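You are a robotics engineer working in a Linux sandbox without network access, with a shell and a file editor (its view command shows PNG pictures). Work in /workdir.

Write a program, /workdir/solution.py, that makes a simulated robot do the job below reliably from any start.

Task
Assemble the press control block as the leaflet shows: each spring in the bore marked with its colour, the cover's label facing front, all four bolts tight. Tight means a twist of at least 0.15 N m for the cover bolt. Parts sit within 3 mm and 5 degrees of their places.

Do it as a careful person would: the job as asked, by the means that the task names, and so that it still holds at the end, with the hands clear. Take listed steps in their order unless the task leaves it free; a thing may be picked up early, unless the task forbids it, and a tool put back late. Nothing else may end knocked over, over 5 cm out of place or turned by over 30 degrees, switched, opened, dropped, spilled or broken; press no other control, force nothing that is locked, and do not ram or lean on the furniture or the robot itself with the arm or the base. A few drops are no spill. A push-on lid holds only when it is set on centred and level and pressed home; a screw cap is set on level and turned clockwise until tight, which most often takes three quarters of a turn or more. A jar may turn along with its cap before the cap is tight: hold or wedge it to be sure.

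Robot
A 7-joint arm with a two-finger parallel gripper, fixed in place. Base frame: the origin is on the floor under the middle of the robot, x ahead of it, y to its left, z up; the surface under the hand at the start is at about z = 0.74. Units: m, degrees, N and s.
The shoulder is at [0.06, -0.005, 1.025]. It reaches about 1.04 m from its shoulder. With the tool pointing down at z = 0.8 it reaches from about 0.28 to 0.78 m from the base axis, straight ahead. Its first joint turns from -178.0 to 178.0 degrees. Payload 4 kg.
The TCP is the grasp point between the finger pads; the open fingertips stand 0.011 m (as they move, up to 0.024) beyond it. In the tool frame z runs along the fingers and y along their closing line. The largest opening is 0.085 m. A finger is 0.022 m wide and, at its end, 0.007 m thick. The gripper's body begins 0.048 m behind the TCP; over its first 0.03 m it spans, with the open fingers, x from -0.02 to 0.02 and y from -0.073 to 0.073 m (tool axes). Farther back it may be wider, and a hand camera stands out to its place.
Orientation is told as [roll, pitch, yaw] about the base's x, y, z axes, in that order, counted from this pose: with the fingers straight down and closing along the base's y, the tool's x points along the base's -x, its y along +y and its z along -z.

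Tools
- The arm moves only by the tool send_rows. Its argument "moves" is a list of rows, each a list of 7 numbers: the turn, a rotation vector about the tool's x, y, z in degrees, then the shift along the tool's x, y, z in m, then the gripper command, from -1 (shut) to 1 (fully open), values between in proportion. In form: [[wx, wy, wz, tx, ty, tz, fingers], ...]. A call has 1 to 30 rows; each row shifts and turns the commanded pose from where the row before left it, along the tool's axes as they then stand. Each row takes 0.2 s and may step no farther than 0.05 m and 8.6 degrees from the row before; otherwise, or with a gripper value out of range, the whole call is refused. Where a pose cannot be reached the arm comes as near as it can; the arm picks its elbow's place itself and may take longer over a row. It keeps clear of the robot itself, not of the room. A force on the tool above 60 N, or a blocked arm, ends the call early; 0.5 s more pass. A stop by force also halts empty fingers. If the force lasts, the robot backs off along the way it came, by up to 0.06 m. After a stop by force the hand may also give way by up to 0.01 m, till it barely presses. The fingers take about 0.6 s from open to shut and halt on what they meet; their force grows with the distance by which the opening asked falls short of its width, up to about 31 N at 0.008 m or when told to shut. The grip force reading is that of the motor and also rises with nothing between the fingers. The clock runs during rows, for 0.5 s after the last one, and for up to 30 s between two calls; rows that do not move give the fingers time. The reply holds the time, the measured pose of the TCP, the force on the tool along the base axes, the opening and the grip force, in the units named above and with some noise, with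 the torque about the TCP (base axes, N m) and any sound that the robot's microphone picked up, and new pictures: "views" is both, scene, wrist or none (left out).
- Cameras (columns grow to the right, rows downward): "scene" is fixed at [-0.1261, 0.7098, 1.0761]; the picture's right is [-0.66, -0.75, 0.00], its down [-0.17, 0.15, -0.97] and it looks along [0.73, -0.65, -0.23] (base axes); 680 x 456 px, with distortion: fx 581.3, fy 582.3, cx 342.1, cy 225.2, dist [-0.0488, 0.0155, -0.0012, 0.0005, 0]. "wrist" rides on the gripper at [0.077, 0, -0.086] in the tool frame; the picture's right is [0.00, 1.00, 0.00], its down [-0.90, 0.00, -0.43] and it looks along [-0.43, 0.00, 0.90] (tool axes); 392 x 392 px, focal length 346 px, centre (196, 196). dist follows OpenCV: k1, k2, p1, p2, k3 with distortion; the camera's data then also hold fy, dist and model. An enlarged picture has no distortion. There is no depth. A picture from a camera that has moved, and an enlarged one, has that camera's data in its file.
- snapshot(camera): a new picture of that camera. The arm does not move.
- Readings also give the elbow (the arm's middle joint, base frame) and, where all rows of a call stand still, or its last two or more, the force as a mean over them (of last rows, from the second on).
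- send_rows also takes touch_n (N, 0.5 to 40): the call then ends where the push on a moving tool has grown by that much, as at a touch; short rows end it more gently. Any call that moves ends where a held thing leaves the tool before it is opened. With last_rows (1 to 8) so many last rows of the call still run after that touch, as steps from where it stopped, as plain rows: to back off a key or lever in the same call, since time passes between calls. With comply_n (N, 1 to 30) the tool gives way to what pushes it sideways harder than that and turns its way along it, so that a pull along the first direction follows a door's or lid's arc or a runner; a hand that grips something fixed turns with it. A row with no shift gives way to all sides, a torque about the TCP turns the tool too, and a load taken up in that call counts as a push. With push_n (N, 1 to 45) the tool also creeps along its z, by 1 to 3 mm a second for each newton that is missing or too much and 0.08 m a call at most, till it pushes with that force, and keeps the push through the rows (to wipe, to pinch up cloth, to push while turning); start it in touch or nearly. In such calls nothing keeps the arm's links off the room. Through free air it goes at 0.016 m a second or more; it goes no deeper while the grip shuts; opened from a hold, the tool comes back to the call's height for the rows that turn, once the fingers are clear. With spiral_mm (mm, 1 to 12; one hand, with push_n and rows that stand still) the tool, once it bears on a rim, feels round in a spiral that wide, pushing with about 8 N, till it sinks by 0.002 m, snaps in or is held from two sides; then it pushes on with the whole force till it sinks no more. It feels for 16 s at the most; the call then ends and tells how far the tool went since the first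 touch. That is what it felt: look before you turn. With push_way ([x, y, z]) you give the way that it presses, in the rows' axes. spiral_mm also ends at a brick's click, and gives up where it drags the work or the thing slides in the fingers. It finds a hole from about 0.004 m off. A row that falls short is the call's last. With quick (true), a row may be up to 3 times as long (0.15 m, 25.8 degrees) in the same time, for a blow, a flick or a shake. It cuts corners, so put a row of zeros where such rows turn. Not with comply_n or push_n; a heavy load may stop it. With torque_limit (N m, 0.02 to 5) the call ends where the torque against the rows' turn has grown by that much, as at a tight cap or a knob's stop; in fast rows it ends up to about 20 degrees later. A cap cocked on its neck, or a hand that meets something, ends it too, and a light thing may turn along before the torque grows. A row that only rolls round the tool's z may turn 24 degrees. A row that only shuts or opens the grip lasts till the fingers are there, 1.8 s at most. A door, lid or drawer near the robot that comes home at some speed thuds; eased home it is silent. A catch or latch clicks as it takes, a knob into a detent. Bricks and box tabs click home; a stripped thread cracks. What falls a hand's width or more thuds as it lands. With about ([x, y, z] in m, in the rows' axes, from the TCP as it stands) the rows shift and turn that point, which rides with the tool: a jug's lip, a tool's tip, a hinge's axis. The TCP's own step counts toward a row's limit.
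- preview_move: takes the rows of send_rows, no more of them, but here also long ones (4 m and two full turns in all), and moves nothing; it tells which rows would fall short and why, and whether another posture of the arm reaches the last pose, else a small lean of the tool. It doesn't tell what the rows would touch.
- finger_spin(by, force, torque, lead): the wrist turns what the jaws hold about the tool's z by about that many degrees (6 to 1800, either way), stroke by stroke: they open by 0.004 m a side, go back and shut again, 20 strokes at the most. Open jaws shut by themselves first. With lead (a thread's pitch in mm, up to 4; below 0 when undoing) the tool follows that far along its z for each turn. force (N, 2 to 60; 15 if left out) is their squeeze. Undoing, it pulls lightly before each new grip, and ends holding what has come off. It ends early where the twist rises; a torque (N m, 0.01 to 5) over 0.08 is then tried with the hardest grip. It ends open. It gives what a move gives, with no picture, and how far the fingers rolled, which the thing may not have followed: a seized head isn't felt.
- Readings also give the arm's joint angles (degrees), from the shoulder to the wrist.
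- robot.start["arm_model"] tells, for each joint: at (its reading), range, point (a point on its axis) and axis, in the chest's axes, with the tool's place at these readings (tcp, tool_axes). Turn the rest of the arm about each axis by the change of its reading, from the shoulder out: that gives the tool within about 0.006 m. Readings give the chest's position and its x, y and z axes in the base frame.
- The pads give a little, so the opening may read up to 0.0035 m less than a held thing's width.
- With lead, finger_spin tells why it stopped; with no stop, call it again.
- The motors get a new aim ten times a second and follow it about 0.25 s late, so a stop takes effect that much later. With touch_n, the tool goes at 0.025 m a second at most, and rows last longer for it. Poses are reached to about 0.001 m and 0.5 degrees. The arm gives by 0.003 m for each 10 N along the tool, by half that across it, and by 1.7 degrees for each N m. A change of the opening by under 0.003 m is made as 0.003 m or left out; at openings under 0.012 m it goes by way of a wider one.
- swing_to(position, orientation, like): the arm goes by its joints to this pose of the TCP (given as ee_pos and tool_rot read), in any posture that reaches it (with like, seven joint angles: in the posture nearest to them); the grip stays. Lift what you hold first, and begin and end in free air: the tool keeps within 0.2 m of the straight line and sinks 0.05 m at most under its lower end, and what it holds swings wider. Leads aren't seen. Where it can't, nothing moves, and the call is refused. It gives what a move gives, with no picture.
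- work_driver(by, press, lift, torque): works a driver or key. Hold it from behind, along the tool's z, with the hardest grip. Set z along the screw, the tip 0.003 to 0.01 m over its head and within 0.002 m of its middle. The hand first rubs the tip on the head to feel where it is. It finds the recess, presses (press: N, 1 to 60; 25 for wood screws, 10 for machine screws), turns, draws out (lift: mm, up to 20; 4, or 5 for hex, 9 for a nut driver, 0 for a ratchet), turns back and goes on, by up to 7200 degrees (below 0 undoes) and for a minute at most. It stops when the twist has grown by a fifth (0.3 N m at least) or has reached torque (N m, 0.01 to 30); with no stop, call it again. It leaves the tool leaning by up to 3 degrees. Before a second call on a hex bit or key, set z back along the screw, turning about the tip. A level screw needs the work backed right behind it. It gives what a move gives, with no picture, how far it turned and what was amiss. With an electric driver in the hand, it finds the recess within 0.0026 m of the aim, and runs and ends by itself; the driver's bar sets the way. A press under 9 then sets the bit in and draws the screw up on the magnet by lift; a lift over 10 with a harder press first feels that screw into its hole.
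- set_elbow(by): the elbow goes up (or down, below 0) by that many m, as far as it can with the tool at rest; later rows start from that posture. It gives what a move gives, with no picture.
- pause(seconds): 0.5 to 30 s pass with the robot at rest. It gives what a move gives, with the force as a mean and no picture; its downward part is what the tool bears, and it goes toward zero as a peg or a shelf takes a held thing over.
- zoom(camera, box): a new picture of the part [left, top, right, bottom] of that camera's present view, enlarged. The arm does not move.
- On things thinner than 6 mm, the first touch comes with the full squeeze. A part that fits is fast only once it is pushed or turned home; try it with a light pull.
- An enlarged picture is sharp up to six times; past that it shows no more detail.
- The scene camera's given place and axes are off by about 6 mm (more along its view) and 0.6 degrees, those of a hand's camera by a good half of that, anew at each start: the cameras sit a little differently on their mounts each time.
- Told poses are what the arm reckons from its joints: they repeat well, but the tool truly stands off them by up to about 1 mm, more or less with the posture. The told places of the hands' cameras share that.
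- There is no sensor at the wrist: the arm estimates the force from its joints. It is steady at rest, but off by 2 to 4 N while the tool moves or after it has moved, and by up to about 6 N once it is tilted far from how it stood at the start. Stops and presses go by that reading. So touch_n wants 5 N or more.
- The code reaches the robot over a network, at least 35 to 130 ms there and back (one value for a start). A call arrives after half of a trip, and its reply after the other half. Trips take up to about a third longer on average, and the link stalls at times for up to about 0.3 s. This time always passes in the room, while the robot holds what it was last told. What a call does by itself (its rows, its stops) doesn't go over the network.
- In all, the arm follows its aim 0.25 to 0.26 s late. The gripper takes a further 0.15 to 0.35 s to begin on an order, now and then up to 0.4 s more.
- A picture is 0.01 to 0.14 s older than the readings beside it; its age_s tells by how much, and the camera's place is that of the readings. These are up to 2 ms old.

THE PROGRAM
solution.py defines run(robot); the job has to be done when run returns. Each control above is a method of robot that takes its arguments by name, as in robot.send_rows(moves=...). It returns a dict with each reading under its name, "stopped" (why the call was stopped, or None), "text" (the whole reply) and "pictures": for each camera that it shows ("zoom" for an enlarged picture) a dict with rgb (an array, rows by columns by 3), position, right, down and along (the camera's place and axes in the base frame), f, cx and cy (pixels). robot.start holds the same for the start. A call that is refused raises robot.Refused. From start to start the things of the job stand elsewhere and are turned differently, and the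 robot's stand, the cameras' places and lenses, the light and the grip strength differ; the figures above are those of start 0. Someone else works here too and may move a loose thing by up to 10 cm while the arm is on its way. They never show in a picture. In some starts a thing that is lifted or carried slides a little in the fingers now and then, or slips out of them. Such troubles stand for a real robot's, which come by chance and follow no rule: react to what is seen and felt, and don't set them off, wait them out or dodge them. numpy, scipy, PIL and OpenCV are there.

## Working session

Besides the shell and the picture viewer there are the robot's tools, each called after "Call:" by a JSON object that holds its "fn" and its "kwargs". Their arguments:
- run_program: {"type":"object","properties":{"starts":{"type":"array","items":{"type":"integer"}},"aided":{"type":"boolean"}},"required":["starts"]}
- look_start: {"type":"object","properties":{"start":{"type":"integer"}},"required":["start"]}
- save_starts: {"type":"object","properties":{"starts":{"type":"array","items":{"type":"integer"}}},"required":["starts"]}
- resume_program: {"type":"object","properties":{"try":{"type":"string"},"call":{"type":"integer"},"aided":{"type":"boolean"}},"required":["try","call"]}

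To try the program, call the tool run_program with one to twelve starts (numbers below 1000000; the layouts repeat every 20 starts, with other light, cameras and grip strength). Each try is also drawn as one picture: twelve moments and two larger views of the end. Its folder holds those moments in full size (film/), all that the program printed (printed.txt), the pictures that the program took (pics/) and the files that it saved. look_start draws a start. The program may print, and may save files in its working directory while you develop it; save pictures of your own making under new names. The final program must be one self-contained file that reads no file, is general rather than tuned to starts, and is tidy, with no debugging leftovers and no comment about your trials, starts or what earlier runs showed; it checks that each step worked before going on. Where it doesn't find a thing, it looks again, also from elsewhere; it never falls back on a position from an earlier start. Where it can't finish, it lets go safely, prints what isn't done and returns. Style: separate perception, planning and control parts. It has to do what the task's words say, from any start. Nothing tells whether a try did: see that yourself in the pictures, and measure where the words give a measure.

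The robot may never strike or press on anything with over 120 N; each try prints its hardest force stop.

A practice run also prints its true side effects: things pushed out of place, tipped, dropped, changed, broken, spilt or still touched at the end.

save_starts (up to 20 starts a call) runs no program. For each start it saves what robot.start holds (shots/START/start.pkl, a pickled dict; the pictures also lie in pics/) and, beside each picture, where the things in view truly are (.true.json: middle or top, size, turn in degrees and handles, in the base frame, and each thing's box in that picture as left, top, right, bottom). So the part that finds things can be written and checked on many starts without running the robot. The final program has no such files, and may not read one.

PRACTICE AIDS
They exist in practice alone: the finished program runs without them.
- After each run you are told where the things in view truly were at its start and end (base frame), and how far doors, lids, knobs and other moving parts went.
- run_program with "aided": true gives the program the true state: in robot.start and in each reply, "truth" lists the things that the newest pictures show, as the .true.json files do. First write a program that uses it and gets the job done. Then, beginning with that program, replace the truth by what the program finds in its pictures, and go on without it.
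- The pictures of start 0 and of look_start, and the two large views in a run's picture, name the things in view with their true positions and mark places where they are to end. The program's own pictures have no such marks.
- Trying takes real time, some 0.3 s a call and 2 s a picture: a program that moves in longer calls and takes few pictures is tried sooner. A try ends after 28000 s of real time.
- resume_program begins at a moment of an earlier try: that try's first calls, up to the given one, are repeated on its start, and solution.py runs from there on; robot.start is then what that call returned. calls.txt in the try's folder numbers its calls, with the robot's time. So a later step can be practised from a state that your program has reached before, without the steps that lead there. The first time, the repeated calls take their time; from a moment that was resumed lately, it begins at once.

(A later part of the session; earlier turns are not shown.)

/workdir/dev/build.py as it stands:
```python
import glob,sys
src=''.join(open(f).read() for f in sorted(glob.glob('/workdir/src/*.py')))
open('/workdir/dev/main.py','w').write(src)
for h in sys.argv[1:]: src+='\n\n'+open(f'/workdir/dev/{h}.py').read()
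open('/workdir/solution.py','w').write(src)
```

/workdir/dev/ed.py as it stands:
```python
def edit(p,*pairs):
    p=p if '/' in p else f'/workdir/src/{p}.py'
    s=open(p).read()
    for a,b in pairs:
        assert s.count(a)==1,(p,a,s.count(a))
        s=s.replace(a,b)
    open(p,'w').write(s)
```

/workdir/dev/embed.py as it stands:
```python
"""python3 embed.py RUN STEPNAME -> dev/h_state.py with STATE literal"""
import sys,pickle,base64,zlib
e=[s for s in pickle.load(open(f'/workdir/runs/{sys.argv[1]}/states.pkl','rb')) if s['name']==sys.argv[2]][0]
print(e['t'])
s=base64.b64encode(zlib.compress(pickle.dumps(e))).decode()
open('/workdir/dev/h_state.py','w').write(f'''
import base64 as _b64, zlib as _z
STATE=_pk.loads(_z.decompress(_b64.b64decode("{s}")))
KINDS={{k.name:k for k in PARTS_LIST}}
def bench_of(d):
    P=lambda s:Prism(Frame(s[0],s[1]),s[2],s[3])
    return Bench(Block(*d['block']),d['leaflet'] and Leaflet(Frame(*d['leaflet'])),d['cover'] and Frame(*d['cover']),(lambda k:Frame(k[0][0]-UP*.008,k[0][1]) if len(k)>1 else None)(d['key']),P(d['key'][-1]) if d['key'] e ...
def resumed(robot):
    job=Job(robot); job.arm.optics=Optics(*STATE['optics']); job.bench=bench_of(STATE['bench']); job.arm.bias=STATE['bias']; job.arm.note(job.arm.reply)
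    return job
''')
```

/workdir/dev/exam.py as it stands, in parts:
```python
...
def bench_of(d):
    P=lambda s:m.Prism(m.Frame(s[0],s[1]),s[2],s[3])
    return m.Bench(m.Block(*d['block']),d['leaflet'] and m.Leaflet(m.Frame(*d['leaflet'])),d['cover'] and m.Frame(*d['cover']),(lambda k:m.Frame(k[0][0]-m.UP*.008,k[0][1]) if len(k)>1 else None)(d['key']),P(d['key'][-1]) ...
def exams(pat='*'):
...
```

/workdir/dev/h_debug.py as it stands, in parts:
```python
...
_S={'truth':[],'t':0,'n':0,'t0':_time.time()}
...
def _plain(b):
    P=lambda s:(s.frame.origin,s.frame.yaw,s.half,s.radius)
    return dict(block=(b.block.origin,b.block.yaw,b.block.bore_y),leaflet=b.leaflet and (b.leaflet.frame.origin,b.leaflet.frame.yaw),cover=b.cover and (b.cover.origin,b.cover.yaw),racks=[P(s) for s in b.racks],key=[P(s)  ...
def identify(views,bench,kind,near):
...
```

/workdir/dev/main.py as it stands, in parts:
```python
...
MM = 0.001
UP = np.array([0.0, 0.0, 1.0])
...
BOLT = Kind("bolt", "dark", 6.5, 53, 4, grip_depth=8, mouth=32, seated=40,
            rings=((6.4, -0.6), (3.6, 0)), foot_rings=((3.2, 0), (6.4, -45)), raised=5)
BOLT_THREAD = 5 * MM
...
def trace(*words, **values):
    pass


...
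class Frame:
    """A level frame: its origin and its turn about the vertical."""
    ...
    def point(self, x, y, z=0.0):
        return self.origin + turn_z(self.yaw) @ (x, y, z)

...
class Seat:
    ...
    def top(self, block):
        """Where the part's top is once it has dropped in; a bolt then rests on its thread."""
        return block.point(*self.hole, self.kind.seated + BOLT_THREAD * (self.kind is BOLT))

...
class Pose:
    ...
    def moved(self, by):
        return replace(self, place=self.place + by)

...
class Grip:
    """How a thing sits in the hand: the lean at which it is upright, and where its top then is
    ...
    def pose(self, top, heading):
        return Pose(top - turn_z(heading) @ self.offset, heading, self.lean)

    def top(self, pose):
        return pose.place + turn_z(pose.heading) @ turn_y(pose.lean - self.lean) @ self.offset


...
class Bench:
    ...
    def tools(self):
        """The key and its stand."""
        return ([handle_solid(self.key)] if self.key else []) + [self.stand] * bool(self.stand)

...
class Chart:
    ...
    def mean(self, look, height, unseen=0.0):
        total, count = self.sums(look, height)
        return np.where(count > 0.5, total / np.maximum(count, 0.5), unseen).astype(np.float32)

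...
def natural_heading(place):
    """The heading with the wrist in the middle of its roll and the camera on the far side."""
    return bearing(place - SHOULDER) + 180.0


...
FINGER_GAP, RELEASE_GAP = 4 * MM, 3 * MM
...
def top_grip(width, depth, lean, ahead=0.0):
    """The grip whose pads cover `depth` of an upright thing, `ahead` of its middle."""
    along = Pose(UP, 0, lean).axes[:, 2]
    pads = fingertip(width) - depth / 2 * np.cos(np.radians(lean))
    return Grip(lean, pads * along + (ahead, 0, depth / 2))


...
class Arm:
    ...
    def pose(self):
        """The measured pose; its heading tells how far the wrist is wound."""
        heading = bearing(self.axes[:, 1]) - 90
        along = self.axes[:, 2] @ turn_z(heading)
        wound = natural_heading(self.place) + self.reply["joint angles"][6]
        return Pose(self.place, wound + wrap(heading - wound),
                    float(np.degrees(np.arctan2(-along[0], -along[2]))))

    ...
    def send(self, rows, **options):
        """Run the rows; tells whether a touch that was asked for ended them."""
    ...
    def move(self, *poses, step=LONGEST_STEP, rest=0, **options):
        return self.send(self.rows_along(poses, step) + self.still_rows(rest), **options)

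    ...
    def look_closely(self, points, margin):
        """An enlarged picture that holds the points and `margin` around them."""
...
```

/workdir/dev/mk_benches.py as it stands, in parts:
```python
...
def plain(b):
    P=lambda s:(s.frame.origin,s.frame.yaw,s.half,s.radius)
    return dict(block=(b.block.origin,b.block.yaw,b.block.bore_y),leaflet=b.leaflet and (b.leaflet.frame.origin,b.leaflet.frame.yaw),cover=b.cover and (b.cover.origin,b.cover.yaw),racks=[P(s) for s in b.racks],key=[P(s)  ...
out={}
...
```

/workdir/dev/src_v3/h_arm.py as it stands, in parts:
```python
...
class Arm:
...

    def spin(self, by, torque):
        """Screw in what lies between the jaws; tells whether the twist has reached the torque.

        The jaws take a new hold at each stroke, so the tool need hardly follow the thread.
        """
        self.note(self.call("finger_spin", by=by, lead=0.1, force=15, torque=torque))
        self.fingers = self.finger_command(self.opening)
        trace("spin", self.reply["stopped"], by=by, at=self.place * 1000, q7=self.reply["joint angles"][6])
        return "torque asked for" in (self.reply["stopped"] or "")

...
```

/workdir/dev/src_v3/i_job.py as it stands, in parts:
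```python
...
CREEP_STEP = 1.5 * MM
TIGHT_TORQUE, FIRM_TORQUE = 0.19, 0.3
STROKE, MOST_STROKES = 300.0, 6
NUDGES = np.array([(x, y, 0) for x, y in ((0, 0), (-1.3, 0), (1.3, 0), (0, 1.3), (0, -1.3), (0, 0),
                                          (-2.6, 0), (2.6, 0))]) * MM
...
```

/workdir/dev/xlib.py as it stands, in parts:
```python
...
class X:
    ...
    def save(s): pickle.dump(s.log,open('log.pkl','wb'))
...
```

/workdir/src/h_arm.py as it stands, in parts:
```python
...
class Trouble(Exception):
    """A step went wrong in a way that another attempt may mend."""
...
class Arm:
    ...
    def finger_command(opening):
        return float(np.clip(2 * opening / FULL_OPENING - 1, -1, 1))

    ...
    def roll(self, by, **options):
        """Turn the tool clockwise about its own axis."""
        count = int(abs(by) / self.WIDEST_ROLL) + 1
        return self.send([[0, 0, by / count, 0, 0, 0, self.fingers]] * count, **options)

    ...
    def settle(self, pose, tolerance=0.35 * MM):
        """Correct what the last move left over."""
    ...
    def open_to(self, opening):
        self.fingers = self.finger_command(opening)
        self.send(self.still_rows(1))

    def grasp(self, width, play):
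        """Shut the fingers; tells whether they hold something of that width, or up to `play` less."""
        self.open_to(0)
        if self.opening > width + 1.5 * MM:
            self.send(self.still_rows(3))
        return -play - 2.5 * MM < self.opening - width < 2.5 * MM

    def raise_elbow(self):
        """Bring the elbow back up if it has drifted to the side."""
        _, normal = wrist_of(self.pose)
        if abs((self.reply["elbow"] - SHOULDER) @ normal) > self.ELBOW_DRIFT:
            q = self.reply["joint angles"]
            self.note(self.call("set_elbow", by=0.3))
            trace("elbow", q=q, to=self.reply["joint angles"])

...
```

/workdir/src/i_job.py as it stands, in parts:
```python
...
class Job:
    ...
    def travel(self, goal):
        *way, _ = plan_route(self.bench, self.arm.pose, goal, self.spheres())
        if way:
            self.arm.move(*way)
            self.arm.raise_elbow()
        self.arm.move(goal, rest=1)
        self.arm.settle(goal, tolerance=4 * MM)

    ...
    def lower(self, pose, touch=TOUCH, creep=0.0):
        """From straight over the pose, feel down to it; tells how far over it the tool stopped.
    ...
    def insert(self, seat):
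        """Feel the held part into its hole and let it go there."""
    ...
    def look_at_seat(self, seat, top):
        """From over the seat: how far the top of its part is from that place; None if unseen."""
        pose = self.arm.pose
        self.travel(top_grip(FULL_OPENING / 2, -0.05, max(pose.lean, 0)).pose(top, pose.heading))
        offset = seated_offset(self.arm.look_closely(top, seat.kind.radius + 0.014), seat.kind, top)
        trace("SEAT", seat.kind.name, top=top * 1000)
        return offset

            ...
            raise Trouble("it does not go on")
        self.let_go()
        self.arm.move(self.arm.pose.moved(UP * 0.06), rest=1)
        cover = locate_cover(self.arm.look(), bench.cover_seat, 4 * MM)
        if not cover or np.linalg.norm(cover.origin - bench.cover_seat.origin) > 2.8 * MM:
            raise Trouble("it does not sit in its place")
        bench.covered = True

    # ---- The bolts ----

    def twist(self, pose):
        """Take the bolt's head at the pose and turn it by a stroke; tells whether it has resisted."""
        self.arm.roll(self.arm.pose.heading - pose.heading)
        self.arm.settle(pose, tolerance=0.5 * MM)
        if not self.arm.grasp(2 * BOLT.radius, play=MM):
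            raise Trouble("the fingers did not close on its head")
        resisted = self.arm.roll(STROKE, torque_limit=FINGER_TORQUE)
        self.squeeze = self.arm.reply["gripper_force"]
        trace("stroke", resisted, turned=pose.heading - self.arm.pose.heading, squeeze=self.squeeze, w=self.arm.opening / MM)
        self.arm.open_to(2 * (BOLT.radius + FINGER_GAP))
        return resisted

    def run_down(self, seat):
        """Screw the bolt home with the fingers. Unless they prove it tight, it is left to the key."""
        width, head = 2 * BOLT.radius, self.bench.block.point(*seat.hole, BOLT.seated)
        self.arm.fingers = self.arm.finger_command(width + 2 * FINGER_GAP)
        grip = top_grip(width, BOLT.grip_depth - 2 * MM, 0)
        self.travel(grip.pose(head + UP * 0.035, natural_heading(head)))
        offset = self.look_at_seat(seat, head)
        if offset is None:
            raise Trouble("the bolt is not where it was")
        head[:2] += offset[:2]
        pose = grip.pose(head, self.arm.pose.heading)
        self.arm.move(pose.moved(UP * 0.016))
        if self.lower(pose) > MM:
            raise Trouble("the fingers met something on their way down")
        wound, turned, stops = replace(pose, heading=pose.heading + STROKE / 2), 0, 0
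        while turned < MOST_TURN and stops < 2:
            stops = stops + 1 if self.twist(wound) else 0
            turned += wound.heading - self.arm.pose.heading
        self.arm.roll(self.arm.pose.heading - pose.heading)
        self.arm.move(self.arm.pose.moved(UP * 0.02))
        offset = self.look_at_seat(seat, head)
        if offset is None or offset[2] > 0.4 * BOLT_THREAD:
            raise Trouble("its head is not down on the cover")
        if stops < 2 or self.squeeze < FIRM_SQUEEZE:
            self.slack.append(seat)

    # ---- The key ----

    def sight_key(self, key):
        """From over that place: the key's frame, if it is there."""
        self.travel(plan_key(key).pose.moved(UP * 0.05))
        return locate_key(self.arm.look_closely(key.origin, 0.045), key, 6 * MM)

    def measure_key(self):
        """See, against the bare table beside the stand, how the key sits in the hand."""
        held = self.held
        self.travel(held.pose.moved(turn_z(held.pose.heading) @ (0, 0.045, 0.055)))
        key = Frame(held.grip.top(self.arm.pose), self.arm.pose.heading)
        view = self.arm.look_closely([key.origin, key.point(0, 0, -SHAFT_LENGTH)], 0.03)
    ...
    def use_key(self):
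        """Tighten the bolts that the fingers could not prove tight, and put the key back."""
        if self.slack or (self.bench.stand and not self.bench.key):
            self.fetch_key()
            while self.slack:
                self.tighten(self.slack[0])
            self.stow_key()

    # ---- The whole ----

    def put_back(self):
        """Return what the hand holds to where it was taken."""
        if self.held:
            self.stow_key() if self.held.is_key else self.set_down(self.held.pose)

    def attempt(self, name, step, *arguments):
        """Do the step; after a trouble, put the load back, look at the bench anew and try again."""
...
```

```bash
cd /workdir && tail -12 runs/032_start29/joints.txt; ls runs/032_start29/film runs/032_start29/pics | head -50; tail -5 runs/032_start29/printed.txt
```

```text
714.6 send_rows [0.6494, 0.0836, 0.9002] [11.3, 45.6, 6.7, 64.7, -4.8, 70.1, 36.5]
717.0 send_rows [0.649, 0.0835, 0.9003] [3.8, 46.6, -9.0, 63.5, 7.0, 71.2, 91.9]
717.7 send_rows [0.649, 0.0834, 0.9003] [5.0, 46.2, -6.3, 63.9, 4.9, 70.7, 81.0]
718.4 send_rows [0.649, 0.0833, 0.9004] [4.3, 46.4, -7.8, 63.8, 6.1, 70.8, 86.5]
720.6 send_rows [0.6497, 0.0836, 0.9141] [4.3, 45.2, -7.9, 63.6, 6.1, 71.4, 86.4]
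722.3 send_rows [0.6657, 0.0828, 0.9528] [6.0, 46.2, -4.6, 53.9, 3.8, 80.2, 73.2]
723.4 send_rows [0.6658, 0.0814, 0.9317] [5.9, 46.6, -4.6, 57.0, 4.2, 76.4, 73.0]
724.4 send_rows [0.648, 0.0838, 0.9188] [5.8, 44.8, -5.0, 63.0, 3.9, 72.5, 72.5]
727.5 send_rows [0.6481, 0.0839, 0.904] [7.0, 45.4, -2.9, 64.7, 2.9, 70.1, 73.0]
734.5 send_rows [0.649, 0.0814, 0.8933] [20.1, 47.3, 26.4, 66.1, -20.5, 71.0, -45.7]
735.8 send_rows [0.6492, 0.0821, 0.9386] [19.7, 45.5, 26.7, 60.8, -19.3, 78.4, -46.9]
737.4 send_rows [0.604, 0.0756, 1.0997] [19.1, 35.2, 27.1, 49.5, -15.9, 98.3, -49.6]
runs/032_start29/film:
00_622s.png
01_622s.png
02_656s.png
03_656s.png
04_656s.png
05_691s.png
06_691s.png
07_728s.png
08_728s.png
09_728s.png
10_737s.png
11_737s.png

runs/032_start29/pics:
487_wrist.json
487_wrist.png
492_zoom.json
492_zoom.png
514_zoom.json
514_zoom.png
517_zoom.json
517_zoom.png
527_zoom.json
527_zoom.png
532_zoom.json
532_zoom.png
539_zoom.json
539_zoom.png
542_zoom.json
542_zoom.png
555_zoom.json
555_zoom.png
key: it slipped out of the fingers
sim 737 real 160 pics 8
```

View /workdir/runs/032_start29/film.png

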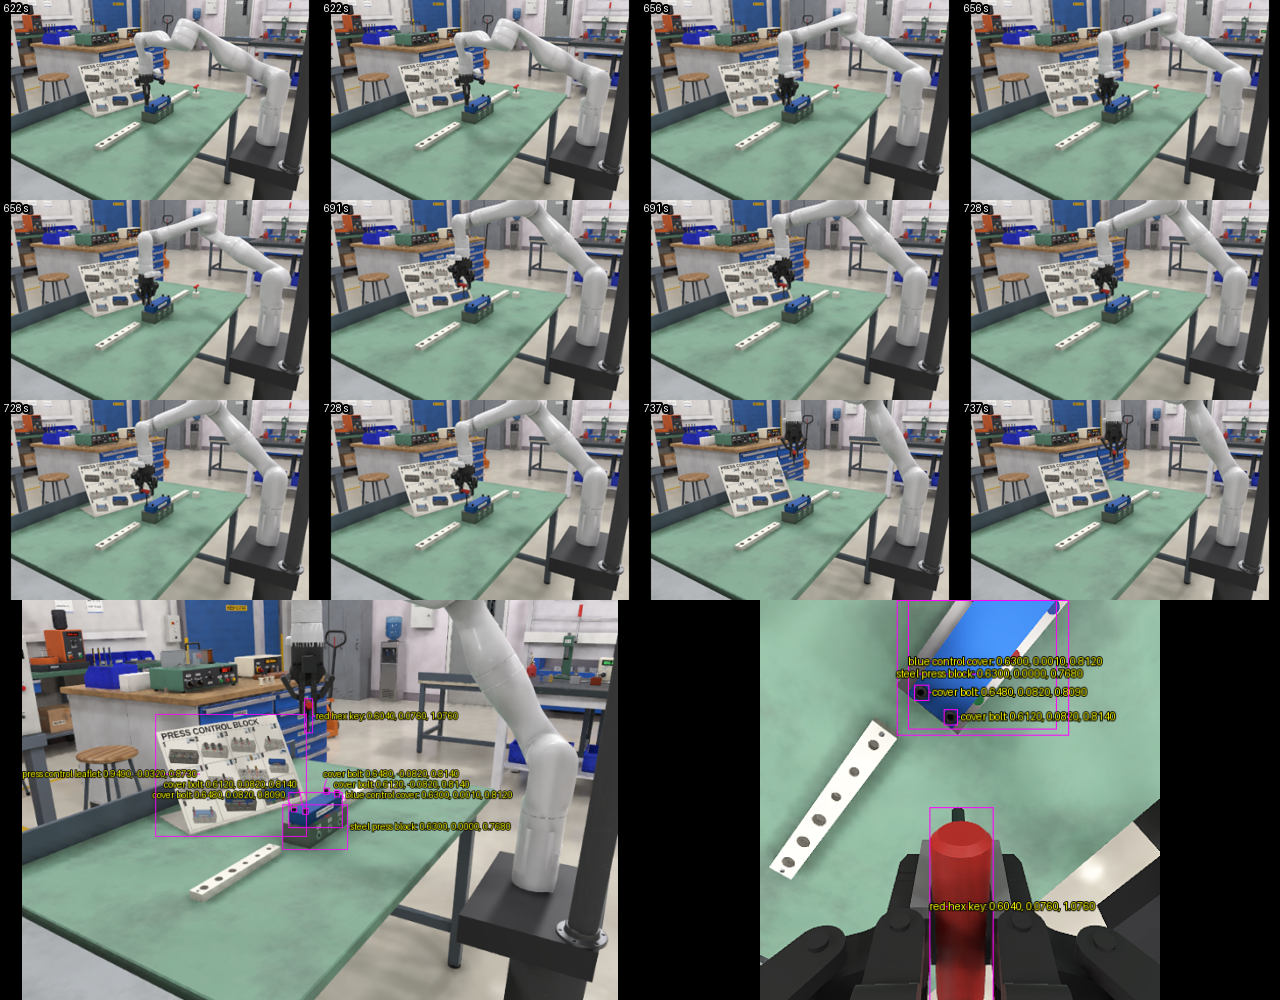

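```bash
cd /workdir && python3 - <<'E'
import cv2,numpy as np
ims=[cv2.imread(f'runs/032_start29/pics/{n}_zoom.png') for n in (527,532,542,555)]
cv2.imwrite('dev/t.png',np.hstack(ims))
E
grep -n "STOP\|peck" runs/031_start29/trace.txt | grep peck | cut -c1-170
```

```text
12:675 p5 peck (0, 0) False short=7.94 sank=0.1 turned=84.09 f=[0.2, 0.1, 6.2] w=63.6 dt=7.3 
13:675 p6 PIC pecked bolt ([0.648, 0.082, 0.809], 62.0, 0) key ([0.65, 0.083, 0.875], -126.0, 1) at=[648.57, 83.45, 909.87] h=143.91 
15:689 p6 peck (1, 0) True short=6.6 sank=3.8 turned=55.8 f=[-1.3, 0.3, -0.3] w=63.6 dt=4.6 
16:689 p7 PIC pecked bolt ([0.648, 0.082, 0.809], 59.0, 0) key ([0.648, 0.082, 0.87], -98.0, 1) at=[647.28, 82.53, 904.97] h=172.2 
29:784 p14 peck (0.8, 0) True short=6.75 sank=4.0 turned=49.9 f=[-1.5, -0.4, 0.1] w=63.6 dt=5.7 
30:784 p15 PIC pecked bolt ([0.648, 0.082, 0.809], 64.0, 0) key ([0.649, 0.082, 0.87], -92.0, 1) at=[647.87, 82.49, 904.82] h=178.1 
34:801 p16 peck (0, 0.8) True short=6.47 sank=4.3 turned=59.1 f=[-0.3, 0.2, -0.1] w=63.6 dt=5.2 
35:801 p17 PIC pecked bolt ([0.648, 0.082, 0.809], 57.0, 0) key ([0.649, 0.082, 0.87], -100.0, 1) at=[647.94, 81.96, 904.27] h=168.9 
38:822 p18 peck (-1.5, 0) False short=7.24 sank=0.2 turned=83.9 f=[-0.2, 0.2, 8.2] w=63.6 dt=6.5 
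39:822 p19 PIC pecked bolt ([0.648, 0.082, 0.809], 76.0, 0) key ([0.651, 0.084, 0.875], -125.0, 1) at=[650.1, 83.94, 909.11] h=144.1 
42:838 p20 peck (0, -1.5) True short=7.23 sank=5.2 turned=55.1 f=[0.5, 0.2, -0.1] w=63.6 dt=4.8 
43:838 p21 PIC pecked bolt ([0.648, 0.082, 0.809], 62.0, 0) key ([0.648, 0.082, 0.87], -97.0, 0) at=[646.98, 82.45, 904.12] h=172.9 
47:854 p22 peck (1.5, 0) True short=5.95 sank=4.1 turned=56.99 f=[-0.6, 0.2, -0.6] w=63.6 dt=4.8 
48:854 p23 PIC pecked bolt ([0.648, 0.082, 0.809], 60.0, 0) key ([0.648, 0.082, 0.87], -98.0, 0) at=[646.66, 82.33, 903.92] h=171.0 
```

View /workdir/dev/t.png

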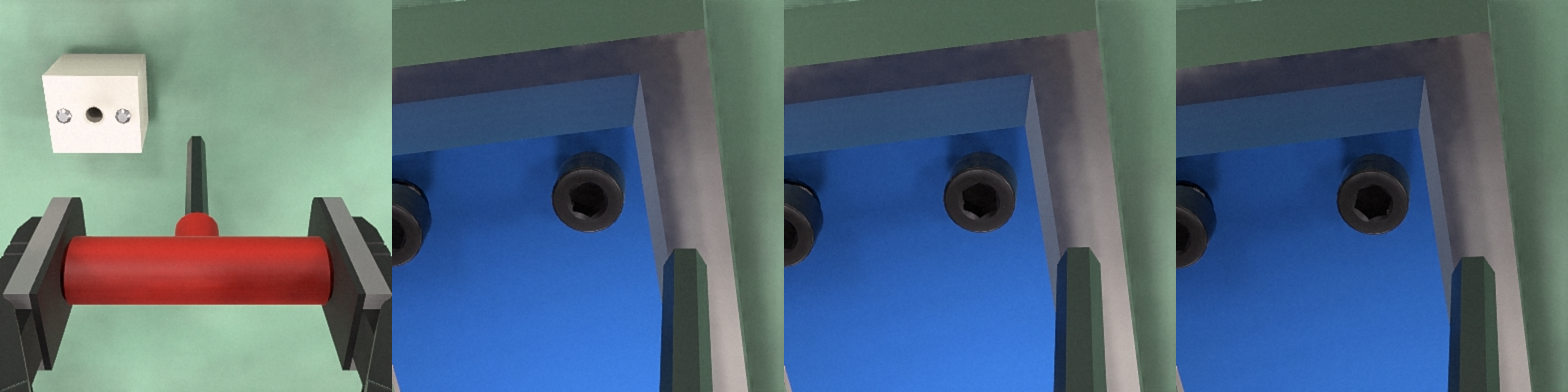

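```bash
cd /workdir && grep -c "slipped" runs/027_start29/trace.txt; cat > dev/h_key3.py <<'E'
def _run(robot):
    job=resumed(robot); arm=job.arm; arm.fingers=-1
    head=np.array([.648,.082,.836])
    def truth(name):
        T=[t for t in _S['truth'] if name in t['name']]
        t=min(T,key=lambda t:np.linalg.norm(t['centre']-head)) if T else {}
        return t.get('centre'),t.get('yaw'),t.get('tilt')
    def pic(tag):
        r=arm.reply; arm.look_closely([arm.place,head],.035); trace('PIC',tag,truth('bolt'),truth('key'),at=arm.place*1000,h=arm.pose.heading,w=arm.opening/MM,t=r.get('wrist_torque',0),f=r['ft_force'])
    grip=Grip(-.56,np.array([1.16,.14,-1.11])*MM); pose=arm.pose; pic('start')
    turns=np.linspace(0,150,31)[1:]
    for a,b in ((0,14),(14,18),(18,21),(21,24),(24,27),(27,30)):
        poses=[grip.pose(np.r_[grip.top(pose)[:2],grip.top(arm.pose)[2]],pose.heading-t) for t in turns[a:b]]
        hit=arm.move(*poses,push_n=7,torque_limit=.55); pic(f'{b} {hit}')
E
python3 dev/build.py h_debug h_state h_key3
```

```text
0
```

Call:
{"fn": "resume_program", "kwargs": {"try": "032_start29", "call": 506, "aided": true}}

```text
start 29: the program ran to its end; ended at 737 s after 11 calls; force stops 0; side effects: lg key is still touched; picture: runs/033_start29/film.png
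truly, at the start (base frame, m): valve cage middle [0.511, 0.368, 0.767], turned -15.0 degrees; hollow poppet middle [0.859, 0.316, 0.767], turned 68.0 degrees; green poppet spring middle [0.66, 0.148, 0.759], turned 67.0 degrees; valve cage middle [0.51, 0.0, 0.767], turned -27.0 degrees; hollow poppet middle [0.624, 0.182, 0.767], turned 76.0 degrees; red poppet spring middle [0.655, 0.277, 0.766], turned -90.0 degrees; valve cage middle [0.756, 0.13, 0.767], turned 7.0 degrees; hollow poppet middle [0.391, 0.138, 0.767], turned -83.0 degrees; blue poppet spring middle [0.655, 0.231, 0.766], turned -90.0 degrees; dowel pin middle [0.766, -0.46, 0.755], turned -121.0 degrees; brass orifice middle [0.764, 0.016, 0.752], turned -36.0 degrees; blue control cover middle [0.467, -0.134, 0.756], turned -123.0 degrees; cover bolt middle [0.675, -0.31, 0.771], turned -90.0 degrees; cover bolt middle [0.675, -0.352, 0.771], turned -90.0 degrees; cover bolt middle [0.675, -0.394, 0.771], turned -90.0 degrees; cover bolt middle [0.675, -0.436, 0.771], turned -90.0 degrees
truly, at the end (base frame, m): blue control cover middle [0.63, 0.001, 0.812], turned -90.0 degrees; cover bolt middle [0.648, 0.082, 0.809], turned 60.0 degrees; cover bolt middle [0.612, 0.082, 0.814], turned 31.0 degrees; cover bolt middle [0.612, -0.082, 0.814], turned -115.0 degrees; cover bolt middle [0.648, -0.082, 0.814], turned -142.0 degrees; red hex key middle [0.648, 0.082, 0.87], turned -81.0 degrees; steel press block middle [0.63, 0.0, 0.768], turned -90.0 degrees; press control leaflet middle [0.949, -0.032, 0.873], turned -106.0 degrees
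Traceback (most recent call last):
  File "solution.py", line 2552, in run
    try: _run(_Spy(robot))
         ~~~~^^^^^^^^^^^^^
  File "solution.py", line 2582, in _run
    hit=arm.move(*poses,push_n=7,torque_limit=.55); pic(f'{b} {hit}')
  File "solution.py", line 1843, in move
    return self.send(self.rows_along(poses, step) + self.still_rows(rest), **options)
           ~~~~~~~~~^^^^^^^^^^^^^^^^^^^^^^^^^^^^^^^^^^^^^^^^^^^^^^^^^^^^^^^^^^^^^^^^^
  File "solution.py", line 1835, in send
    raise Dropped("it slipped out of the fingers")
<run_path>.Dropped: it slipped out of the fingers

sim 737 real 181 pics 5
```

```bash
cd /workdir && cut -c1-250 runs/033_start29/trace.txt
```

```text
0 p1 PIC start ([0.648, 0.082, 0.809], 99.0, 0) ([0.648, 0.082, 0.874], -5.0, 0) at=[647.66, 83.78, 904.08] h=263.0 w=64.1 t=[0.11, -0.31, 0.2] f=[-1.6, -0.3, 0.8] 
731 p2 PIC 14 False ([0.648, 0.082, 0.809], 80.0, 0) ([0.648, 0.082, 0.87], -75.0, 0) at=[649.54, 82.67, 900.12] h=193.1 w=64.1 t=[-0.01, -0.37, 0.22] f=[-3.0, 0.7, 5.7] 
732 p3 PIC 18 False ([0.648, 0.082, 0.809], 64.0, 0) ([0.648, 0.082, 0.87], -95.0, 0) at=[649.0, 82.26, 900.11] h=173.3 w=64.1 t=[0.04, -0.2, 0.21] f=[-0.4, -1.1, 6.2] 
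734 p4 PIC 21 False ([0.648, 0.082, 0.809], 51.0, 0) ([0.648, 0.082, 0.87], -108.0, 0) at=[649.05, 81.66, 899.38] h=158.7 w=64.1 t=[-0.07, -0.14, 0.38] f=[-0.6, -1.2, 7.1] 
735 p5 PIC 24 False ([0.648, 0.082, 0.809], 47.0, 0) ([0.648, 0.082, 0.87], -111.0, 0) at=[647.94, 82.19, 896.55] h=142.1 w=63.3 t=[0.07, 0.1, 0.05] f=[0.4, -1.5, 5.4] 
737 p5 STOP send_rows stopped in row 3: the held thing left the tool; the commanded pose is now the measured one [0.6481, 0.0819, 0.8922] 0.0319
737 p5 Traceback (most recent call last):
  File "solution.py", line 2552, in run
    try: _run(_Spy(robot))
         ~~~~^^^^^^^^^^^^^
  File "solution.py", line 2582, in _run
    hit=arm.move(*poses,push_n=7,torque_limit=.55); pic(f'{b} {hit}')
  File "solution.py", line 1843, in move
    return self.send(self.rows_along(poses, step) + self.still_rows(rest), **options)
           ~~~~~~~~~^^^^^^^^^^^^^^^^^^^^^^^^^^^^^^^^^^^^^^^^^^^^^^^^^^^^^^^^^^^^^^^^^
  File "solution.py", line 1835, in send
    raise Dropped("it slipped out of the fingers")
<run_path>.Dropped: it slipped out of the fingers
```

```bash
cd /workdir && grep -n " 69[89]\.\| 70[01]\." runs/032_start29/calls.txt; cat > dev/h_key3.py <<'E'
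def _run(robot):
    job=resumed(robot); arm=job.arm; arm.fingers=-1
    head=np.array([.648,.082,.836])
    def truth(name):
        T=[t for t in _S['truth'] if name in t['name']]
        t=min(T,key=lambda t:np.linalg.norm(t['centre']-head)) if T else {}
        return t.get('yaw')
    def pic(tag):
        r=arm.reply; arm.look_closely([arm.place,head],.035); trace('PIC',tag,truth('bolt'),truth('key'),h=arm.pose.heading,w=arm.opening/MM)
    pic('start'); h0=arm.pose.heading; data=[]
    def to(h):
        d=arm.pose.heading-h; n=int(abs(d)/7)+1; arm.send([[0,0,d/n,0,0,0,-1]]*n)
    for lim in (.1,.1,.15,.15,.2,.2,.3,.3):
        to(h0+16+50); to(h0+48)
        hit=arm.send([[0,0,1.55,0,0,0,-1]]*30,torque_limit=lim)
        trace('lim',lim,hit,yaw=53+arm.pose.heading-h0)
    pic('lims')
    for c in range(4):
        to(h0+16+50); to(h0+44)
        for k in range(42):
            arm.send([[0,0,1,0,0,0,-1]]); data.append((53+arm.pose.heading-h0,arm.reply['wrist_torque'][2]))
        pic('ramp')
    np.save('ramp.npy',data)
    d=np.array(data)
    for lo in range(53,97,4):
        s=d[(d[:,0]>=lo)&(d[:,0]<lo+4),1]
        if len(s): trace('T',lo+2,m=s.mean(),e=s.std()/len(s)**.5)
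E
python3 dev/build.py h_debug h_state h_key3
```

```text
485:485 699.1 s send_rows
486:486 700.0 s send_rows
```

Call:
{"fn": "resume_program", "kwargs": {"try": "032_start29", "call": 485, "aided": true}}

```text
start 29: the program ran to its end; ended at 899 s after 207 calls; force stops 0; side effects: lg key is still touched; picture: runs/034_start29/film.png
truly, at the start (base frame, m): valve cage middle [0.511, 0.368, 0.767], turned -15.0 degrees; hollow poppet middle [0.859, 0.316, 0.767], turned 68.0 degrees; green poppet spring middle [0.66, 0.148, 0.759], turned 67.0 degrees; valve cage middle [0.51, 0.0, 0.767], turned -27.0 degrees; hollow poppet middle [0.624, 0.182, 0.767], turned 76.0 degrees; red poppet spring middle [0.655, 0.277, 0.766], turned -90.0 degrees; valve cage middle [0.756, 0.13, 0.767], turned 7.0 degrees; hollow poppet middle [0.391, 0.138, 0.767], turned -83.0 degrees; blue poppet spring middle [0.655, 0.231, 0.766], turned -90.0 degrees; dowel pin middle [0.766, -0.46, 0.755], turned -121.0 degrees; brass orifice middle [0.764, 0.016, 0.752], turned -36.0 degrees; blue control cover middle [0.467, -0.134, 0.756], turned -123.0 degrees; cover bolt middle [0.675, -0.31, 0.771], turned -90.0 degrees; cover bolt middle [0.675, -0.352, 0.771], turned -90.0 degrees; cover bolt middle [0.675, -0.394, 0.771], turned -90.0 degrees; cover bolt middle [0.675, -0.436, 0.771], turned -90.0 degrees
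truly, at the end (base frame, m): blue control cover middle [0.63, 0.0, 0.812], turned -90.0 degrees; cover bolt middle [0.648, 0.082, 0.809], turned 57.0 degrees; cover bolt middle [0.612, 0.082, 0.814], turned 31.0 degrees; cover bolt middle [0.612, -0.082, 0.814], turned -115.0 degrees; cover bolt middle [0.648, -0.082, 0.814], turned -142.0 degrees; red hex key middle [0.648, 0.082, 0.87], turned -42.0 degrees; steel press block middle [0.63, 0.0, 0.768], turned -90.0 degrees; press control leaflet middle [0.949, -0.032, 0.873], turned -106.0 degrees
sim 899 real 733 pics 6
```

```bash
cd /workdir && grep -v STOP runs/034_start29/trace.txt | cut -c1-150
```

```text
0 p1 PIC start 53.0 -44.0 h=224.6 w=64.1 
705 p1 lim 0.1 True yaw=88.89 
709 p1 lim 0.1 True yaw=97.89 
715 p1 lim 0.15 True yaw=88.7 
721 p1 lim 0.15 True yaw=80.2 
727 p1 lim 0.2 True yaw=89.6 
737 p1 lim 0.2 True yaw=59.7 
748 p1 lim 0.3 True yaw=59.4 
759 p1 lim 0.3 True yaw=58.6 
759 p2 PIC lims 60.0 -39.0 h=230.2 w=63.6 
794 p3 PIC ramp 57.0 -42.0 h=227.0 w=63.6 
829 p4 PIC ramp 57.0 -42.0 h=227.1 w=63.6 
864 p5 PIC ramp 57.0 -42.0 h=226.7 w=63.6 
899 p6 PIC ramp 57.0 -42.0 h=227.2 w=63.6 
899 p6 T 55 m=0.35 e=0.02 
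899 p6 T 59 m=0.29 e=0.02 
899 p6 T 63 m=0.2 e=0.02 
899 p6 T 67 m=0.19 e=0.02 
899 p6 T 71 m=0.13 e=0.02 
899 p6 T 75 m=0.05 e=0.02 
899 p6 T 79 m=0.03 e=0.02 
899 p6 T 83 m=0.02 e=0.02 
899 p6 T 87 m=-0.05 e=0.02 
899 p6 T 91 m=0.01 e=0.02 
899 p6 T 95 m=-0.02 e=0.03 
```

```bash
cd /workdir && cp -r src dev/src_key && cp dev/src_v3/*.py src/ && python3 - <<'E'
import sys; sys.path.insert(0,'/workdir/dev')
from ed import edit
edit('dev/exam.py',("(lambda k:m.Frame(k[0][0]-m.UP*.008,k[0][1]) if len(k)>1 else None)(d['key']),P(d['key'][-1]) if d['key'] else None,[P(s) for s in d['racks']],","[P(s) for s in d['racks']],[P(s) for s in d['key']],"))
edit('dev/embed.py',("(lambda k:Frame(k[0][0]-UP*.008,k[0][1]) if len(k)>1 else None)(d['key']),P(d['key'][-1]) if d['key'] else None,[P(s) for s in d['racks']],","[P(s) for s in d['racks']],[P(s) for s in d['key']],"))
edit('dev/h_debug.py',("key=[P(s) for s in b.tools()]","key=[P(s) for s in b.key]"))
s=open('src/h_arm.py').read()
a=s.index('    def spin(self, by, torque):'); b=s.index('    def raise_elbow')
open('src/h_arm.py','w').write(s[:a]+s[b:])
s=open('src/i_job.py').read()
a=s.index('    # ---- The bolts ----'); b=s.index('    # ---- The whole ----')
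s=s[:a]+'''    # ---- The bolts ----

    def twist(self, pose, by):
        """Take the bolt's head at the pose and turn it clockwise; tells whether it then stands firm.

        The shut fingers ride over the corners of a head that stands, and are forced apart by them.
        That takes over 0.2 N m, and their opening shows it better than the arm's torque reading.
        """
        self.arm.roll(self.arm.pose.heading - pose.heading)
        self.arm.settle(pose, tolerance=0.5 * MM)
        if not self.arm.grasp(2 * BOLT.radius, play=MM):
            raise Trouble("the fingers did not close on its head")
        resisted = self.arm.roll(by, torque_limit=FIRM_TORQUE)
        turned = pose.heading - self.arm.pose.heading
        openings = []
        for _ in range(3):
            self.arm.roll(20)
            openings.append(self.arm.opening)
        trace("stroke", resisted, turned=turned, w=np.array(openings) / MM, grip=self.arm.reply["gripper_force"], f=self.arm.reply["ft_force"], q=self.arm.reply["joint angles"][6])
        self.arm.open_to(2 * (BOLT.radius + FINGER_GAP))
        return np.ptp(openings) > CORNER_RISE

    def tighten(self, seat):
        """Run the bolt down in long strokes, until it stands firm twice in a row."""
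        width, head = 2 * BOLT.radius, self.bench.block.point(*seat.hole, BOLT.seated)
        self.arm.fingers = self.arm.finger_command(width + 2 * FINGER_GAP)
        grip = top_grip(width, BOLT.grip_depth - 2 * MM, 0)
        self.travel(grip.pose(head + UP * 0.035, natural_heading(head)))
        offset = self.look_at_seat(seat, head)
        if offset is None:
            raise Trouble("the bolt is not where it was")
        head[:2] += offset[:2]
        pose = grip.pose(head, self.arm.pose.heading)
        self.arm.move(pose.moved(UP * 0.016))
        if self.lower(pose) > MM:
            raise Trouble("the fingers met something on their way down")
        wound, nearly = (replace(pose, heading=pose.heading + by) for by in (STROKE / 2 + 30, 60))
        if not any(self.twist(wound, STROKE) and self.twist(nearly, 20) for _ in range(MOST_STROKES)):
            raise Trouble("it does not come tight")
        self.arm.move(self.arm.pose.moved(UP * 0.02))
        offset = self.look_at_seat(seat, head)
        if offset is None or offset[2] > 0.6 * BOLT_THREAD:
            raise Trouble("its head is not down on the cover")

'''+s[b:]
s=s.replace('''TIGHT_TORQUE, FIRM_TORQUE = 0.19, 0.3
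STROKE, MOST_STROKES = 300.0, 6
''','''STROKE, MOST_STROKES = 240.0, 9
FIRM_TORQUE, CORNER_RISE = 0.35, 0.5 * MM
''')
open('src/i_job.py','w').write(s)
E
python3 dev/build.py h_debug
```

```text
(no output)
```

Call:
{"fn": "run_program", "kwargs": {"starts": [41,43,45,44], "aided": true}}

```text
start 41: the program ran to its end; ended at 670 s after 506 calls; force stops 0; side effects: none; picture: runs/035_start41/film.png
truly, at the start (base frame, m): valve cage middle [0.397, 0.27, 0.767], turned 119.0 degrees; hollow poppet middle [0.44, 0.363, 0.767], turned 18.0 degrees; valve cage middle [0.469, 0.131, 0.767], turned 98.0 degrees; hollow poppet middle [0.493, 0.377, 0.767], turned -101.0 degrees; red poppet spring middle [0.605, 0.327, 0.766], turned -90.0 degrees; valve cage middle [0.537, 0.235, 0.767], turned -142.0 degrees; hollow poppet middle [0.84, 0.381, 0.767], turned -127.0 degrees; blue poppet spring middle [0.605, 0.281, 0.766], turned -90.0 degrees; dowel pin middle [0.458, -0.204, 0.755], turned 56.0 degrees; dowel pin middle [0.585, -0.078, 0.755], turned -1.0 degrees; brass orifice middle [0.558, -0.424, 0.752], turned 96.0 degrees; blue control cover middle [0.553, -0.216, 0.756], turned -82.0 degrees; cover bolt middle [0.625, -0.26, 0.771], turned -90.0 degrees; cover bolt middle [0.625, -0.302, 0.771], turned -90.0 degrees; cover bolt middle [0.625, -0.344, 0.771], turned -90.0 degrees; cover bolt middle [0.625, -0.386, 0.771], turned -90.0 degrees
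truly, at the end (base frame, m): valve cage middle [0.58, -0.005, 0.779], turned 167.0 degrees; hollow poppet middle [0.58, 0.049, 0.787], turned 61.0 degrees; green poppet spring middle [0.579, 0.107, 0.803], turned 40.0 degrees; valve cage middle [0.58, 0.05, 0.779], turned 162.0 degrees; hollow poppet middle [0.579, 0.106, 0.787], turned -55.0 degrees; red poppet spring middle [0.58, 0.049, 0.803], turned -38.0 degrees; valve cage middle [0.579, 0.106, 0.779], turned -72.0 degrees; hollow poppet middle [0.58, -0.005, 0.787], turned -68.0 degrees; blue poppet spring middle [0.58, -0.005, 0.803], turned -32.0 degrees; dowel pin middle [0.596, 0.078, 0.795], turned 166.0 degrees; dowel pin middle [0.564, 0.022, 0.795], turned -6.0 degrees; brass orifice middle [0.596, 0.022, 0.796], turned 108.0 degrees; blue control cover middle [0.553, -0.216, 0.756], turned -82.0 degrees; cover bolt middle [0.625, -0.26, 0.771], turned -90.0 degrees; cover bolt middle [0.625, -0.302, 0.771], turned -90.0 degrees; cover bolt middle [0.625, -0.344, 0.771], turned -90.0 degrees
dowel 2: it does not sit in its place
dowel 2: no dowel is seen where the fingers have room
dowel 2: no dowel is seen where the fingers have room
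dowel 2: no dowel is seen where the fingers have room
dowel 2: no dowel is seen where the fingers have room
dowel 2: no dowel is seen where the fingers have room
dowel 2: no dowel is seen where the fingers have room
Not done: dowel 2, cover, bolt 1, bolt 2, bolt 3, bolt 4, tightening bolt 1, tightening bolt 2, tightening bolt 3, tightening bolt 4
sim 670 real 724 pics 137

start 43: the program ran to its end; ended at 1430 s after 1010 calls; force stops 0; side effects: none; picture: runs/035_start43/film.png
truly, at the start (base frame, m): valve cage middle [0.402, 0.187, 0.767], turned -72.0 degrees; hollow poppet middle [0.733, 0.233, 0.767], turned -101.0 degrees; green poppet spring middle [0.605, 0.235, 0.766], turned -90.0 degrees; valve cage middle [0.769, 0.317, 0.767], turned 27.0 degrees; hollow poppet middle [0.786, 0.233, 0.767], turned -49.0 degrees; red poppet spring middle [0.605, 0.327, 0.766], turned -90.0 degrees; valve cage middle [0.686, 0.146, 0.767], turned 9.0 degrees; hollow poppet middle [0.494, 0.232, 0.767], turned 70.0 degrees; blue poppet spring middle [0.605, 0.281, 0.766], turned -90.0 degrees; dowel pin middle [0.504, 0.041, 0.755], turned 61.0 degrees; dowel pin middle [0.653, -0.074, 0.755], turned -93.0 degrees; brass orifice middle [0.679, -0.065, 0.752], turned 62.0 degrees; blue control cover middle [0.438, -0.072, 0.756], turned -81.0 degrees; cover bolt middle [0.625, -0.26, 0.771], turned -90.0 degrees; cover bolt middle [0.625, -0.302, 0.771], turned -90.0 degrees; cover bolt middle [0.625, -0.344, 0.771], turned -90.0 degrees
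truly, at the end (base frame, m): blue control cover middle [0.58, 0.05, 0.812], turned -90.0 degrees; cover bolt middle [0.599, -0.032, 0.809], turned -132.0 degrees; cover bolt middle [0.562, 0.132, 0.809], turned 29.0 degrees; cover bolt middle [0.563, -0.032, 0.809], turned -143.0 degrees; cover bolt middle [0.598, 0.132, 0.809], turned 37.0 degrees; steel press block middle [0.58, 0.05, 0.768], turned -90.0 degrees; press control leaflet middle [0.899, -0.045, 0.873], turned -95.0 degrees; red hex key middle [0.535, -0.36, 0.785], turned -90.0 degrees
poppet in the red bore: it slipped out of the fingers
poppet in the blue bore: it slipped out of the fingers
bolt 4: it slipped out of the fingers
bolt 4: it slipped out of the fingers
The block is assembled.
sim 1430 real 1888 pics 162

start 45: the program ran to its end; ended at 723 s after 571 calls; force stops 0; side effects: none; picture: runs/035_start45/film.png
truly, at the start (base frame, m): valve cage middle [0.687, 0.406, 0.767], turned -149.0 degrees; hollow poppet middle [0.544, 0.595, 0.767], turned -139.0 degrees; green poppet spring middle [0.538, 0.254, 0.759], turned -110.0 degrees; valve cage middle [0.512, 0.523, 0.767], turned -61.0 degrees; hollow poppet middle [0.443, 0.126, 0.767], turned 120.0 degrees; red poppet spring middle [0.605, 0.377, 0.766], turned -90.0 degrees; valve cage middle [0.674, 0.284, 0.767], turned -93.0 degrees; hollow poppet middle [0.768, 0.463, 0.767], turned -158.0 degrees; dowel pin middle [0.65, 0.002, 0.755], turned -107.0 degrees; dowel pin middle [0.613, -0.05, 0.755], turned -60.0 degrees; brass orifice middle [0.638, -0.377, 0.752], turned 131.0 degrees; blue control cover middle [0.438, -0.046, 0.756], turned -123.0 degrees; cover bolt middle [0.625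, -0.21, 0.771], turned -90.0 degrees; cover bolt middle [0.625, -0.252, 0.771], turned -90.0 degrees; cover bolt middle [0.625, -0.294, 0.771], turned -90.0 degrees; cover bolt middle [0.625, -0.336, 0.771], turned -90.0 degrees
truly, at the end (base frame, m): valve cage middle [0.58, 0.044, 0.779], turned -96.0 degrees; hollow poppet middle [0.58, 0.101, 0.787], turned -108.0 degrees; green poppet spring middle [0.58, 0.156, 0.803], turned -81.0 degrees; valve cage middle [0.58, 0.156, 0.779], turned -17.0 degrees; hollow poppet middle [0.58, 0.156, 0.787], turned -160.0 degrees; red poppet spring middle [0.58, 0.101, 0.803], turned -43.0 degrees; valve cage middle [0.58, 0.1, 0.779], turned -69.0 degrees; hollow poppet middle [0.58, 0.044, 0.787], turned -117.0 degrees; blue poppet spring middle [0.58, 0.044, 0.803], turned -47.0 degrees; dowel pin middle [0.633, 0.058, 0.745], turned 12.0 degrees; dowel pin middle [0.596, 0.128, 0.795], turned 108.0 degrees; brass orifice middle [0.596, 0.072, 0.796], turned 126.0 degrees; blue control cover middle [0.438, -0.046, 0.756], turned -123.0 degrees; cover bolt middle [0.625, -0.21, 0.771], turned -90.0 degrees; cover bolt middle [0.625, -0.252, 0.771], turned -90.0 degrees; cover bolt middle [0.625, -0.294, 0.771], turned -90.0 degrees
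dowel 1: it slipped out of the fingers
dowel 2: no dowel is seen where the fingers have room
dowel 2: no dowel is seen where the fingers have room
dowel 2: no dowel is seen where the fingers have room
dowel 2: no dowel is seen where the fingers have room
dowel 2: no dowel is seen where the fingers have room
dowel 2: no dowel is seen where the fingers have room
dowel 2: no dowel is seen where the fingers have room
Not done: dowel 2, cover, bolt 1, bolt 2, bolt 3, bolt 4, tightening bolt 1, tightening bolt 2, tightening bolt 3, tightening bolt 4
sim 723 real 807 pics 168

start 44: the program ran to its end; ended at 966 s after 666 calls; force stops 0; side effects: none; picture: runs/035_start44/film.png
truly, at the start (base frame, m): valve cage middle [0.576, 0.399, 0.767], turned 100.0 degrees; hollow poppet middle [0.718, 0.225, 0.767], turned 0.0 degrees; green poppet spring middle [0.655, 0.285, 0.766], turned -90.0 degrees; valve cage middle [0.763, 0.167, 0.767], turned -109.0 degrees; hollow poppet middle [0.434, 0.207, 0.767], turned 50.0 degrees; red poppet spring middle [0.655, 0.377, 0.766], turned -90.0 degrees; valve cage middle [0.805, 0.391, 0.767], turned -85.0 degrees; hollow poppet middle [0.746, 0.113, 0.767], turned -20.0 degrees; blue poppet spring middle [0.655, 0.331, 0.766], turned -90.0 degrees; dowel pin middle [0.485, -0.132, 0.755], turned 161.0 degrees; dowel pin middle [0.77, -0.204, 0.755], turned -71.0 degrees; brass orifice middle [0.708, 0.12, 0.752], turned 136.0 degrees; blue control cover middle [0.602, -0.117, 0.756], turned -103.0 degrees; cover bolt middle [0.675, -0.21, 0.771], turned -90.0 degrees; cover bolt middle [0.675, -0.252, 0.771], turned -90.0 degrees; cover bolt middle [0.675, -0.294, 0.771], turned -90.0 degrees
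truly, at the end (base frame, m): blue control cover middle [0.631, 0.101, 0.812], turned -90.0 degrees; cover bolt middle [0.612, 0.182, 0.809], turned -1.0 degrees; cover bolt middle [0.613, 0.018, 0.809], turned -88.0 degrees; cover bolt middle [0.648, 0.182, 0.809], turned 46.0 degrees; cover bolt middle [0.649, 0.018, 0.809], turned -176.0 degrees; steel press block middle [0.63, 0.1, 0.768], turned -90.0 degrees; red hex key middle [0.585, -0.31, 0.785], turned -90.0 degrees
The block is assembled.
sim 966 real 1450 pics 81
```

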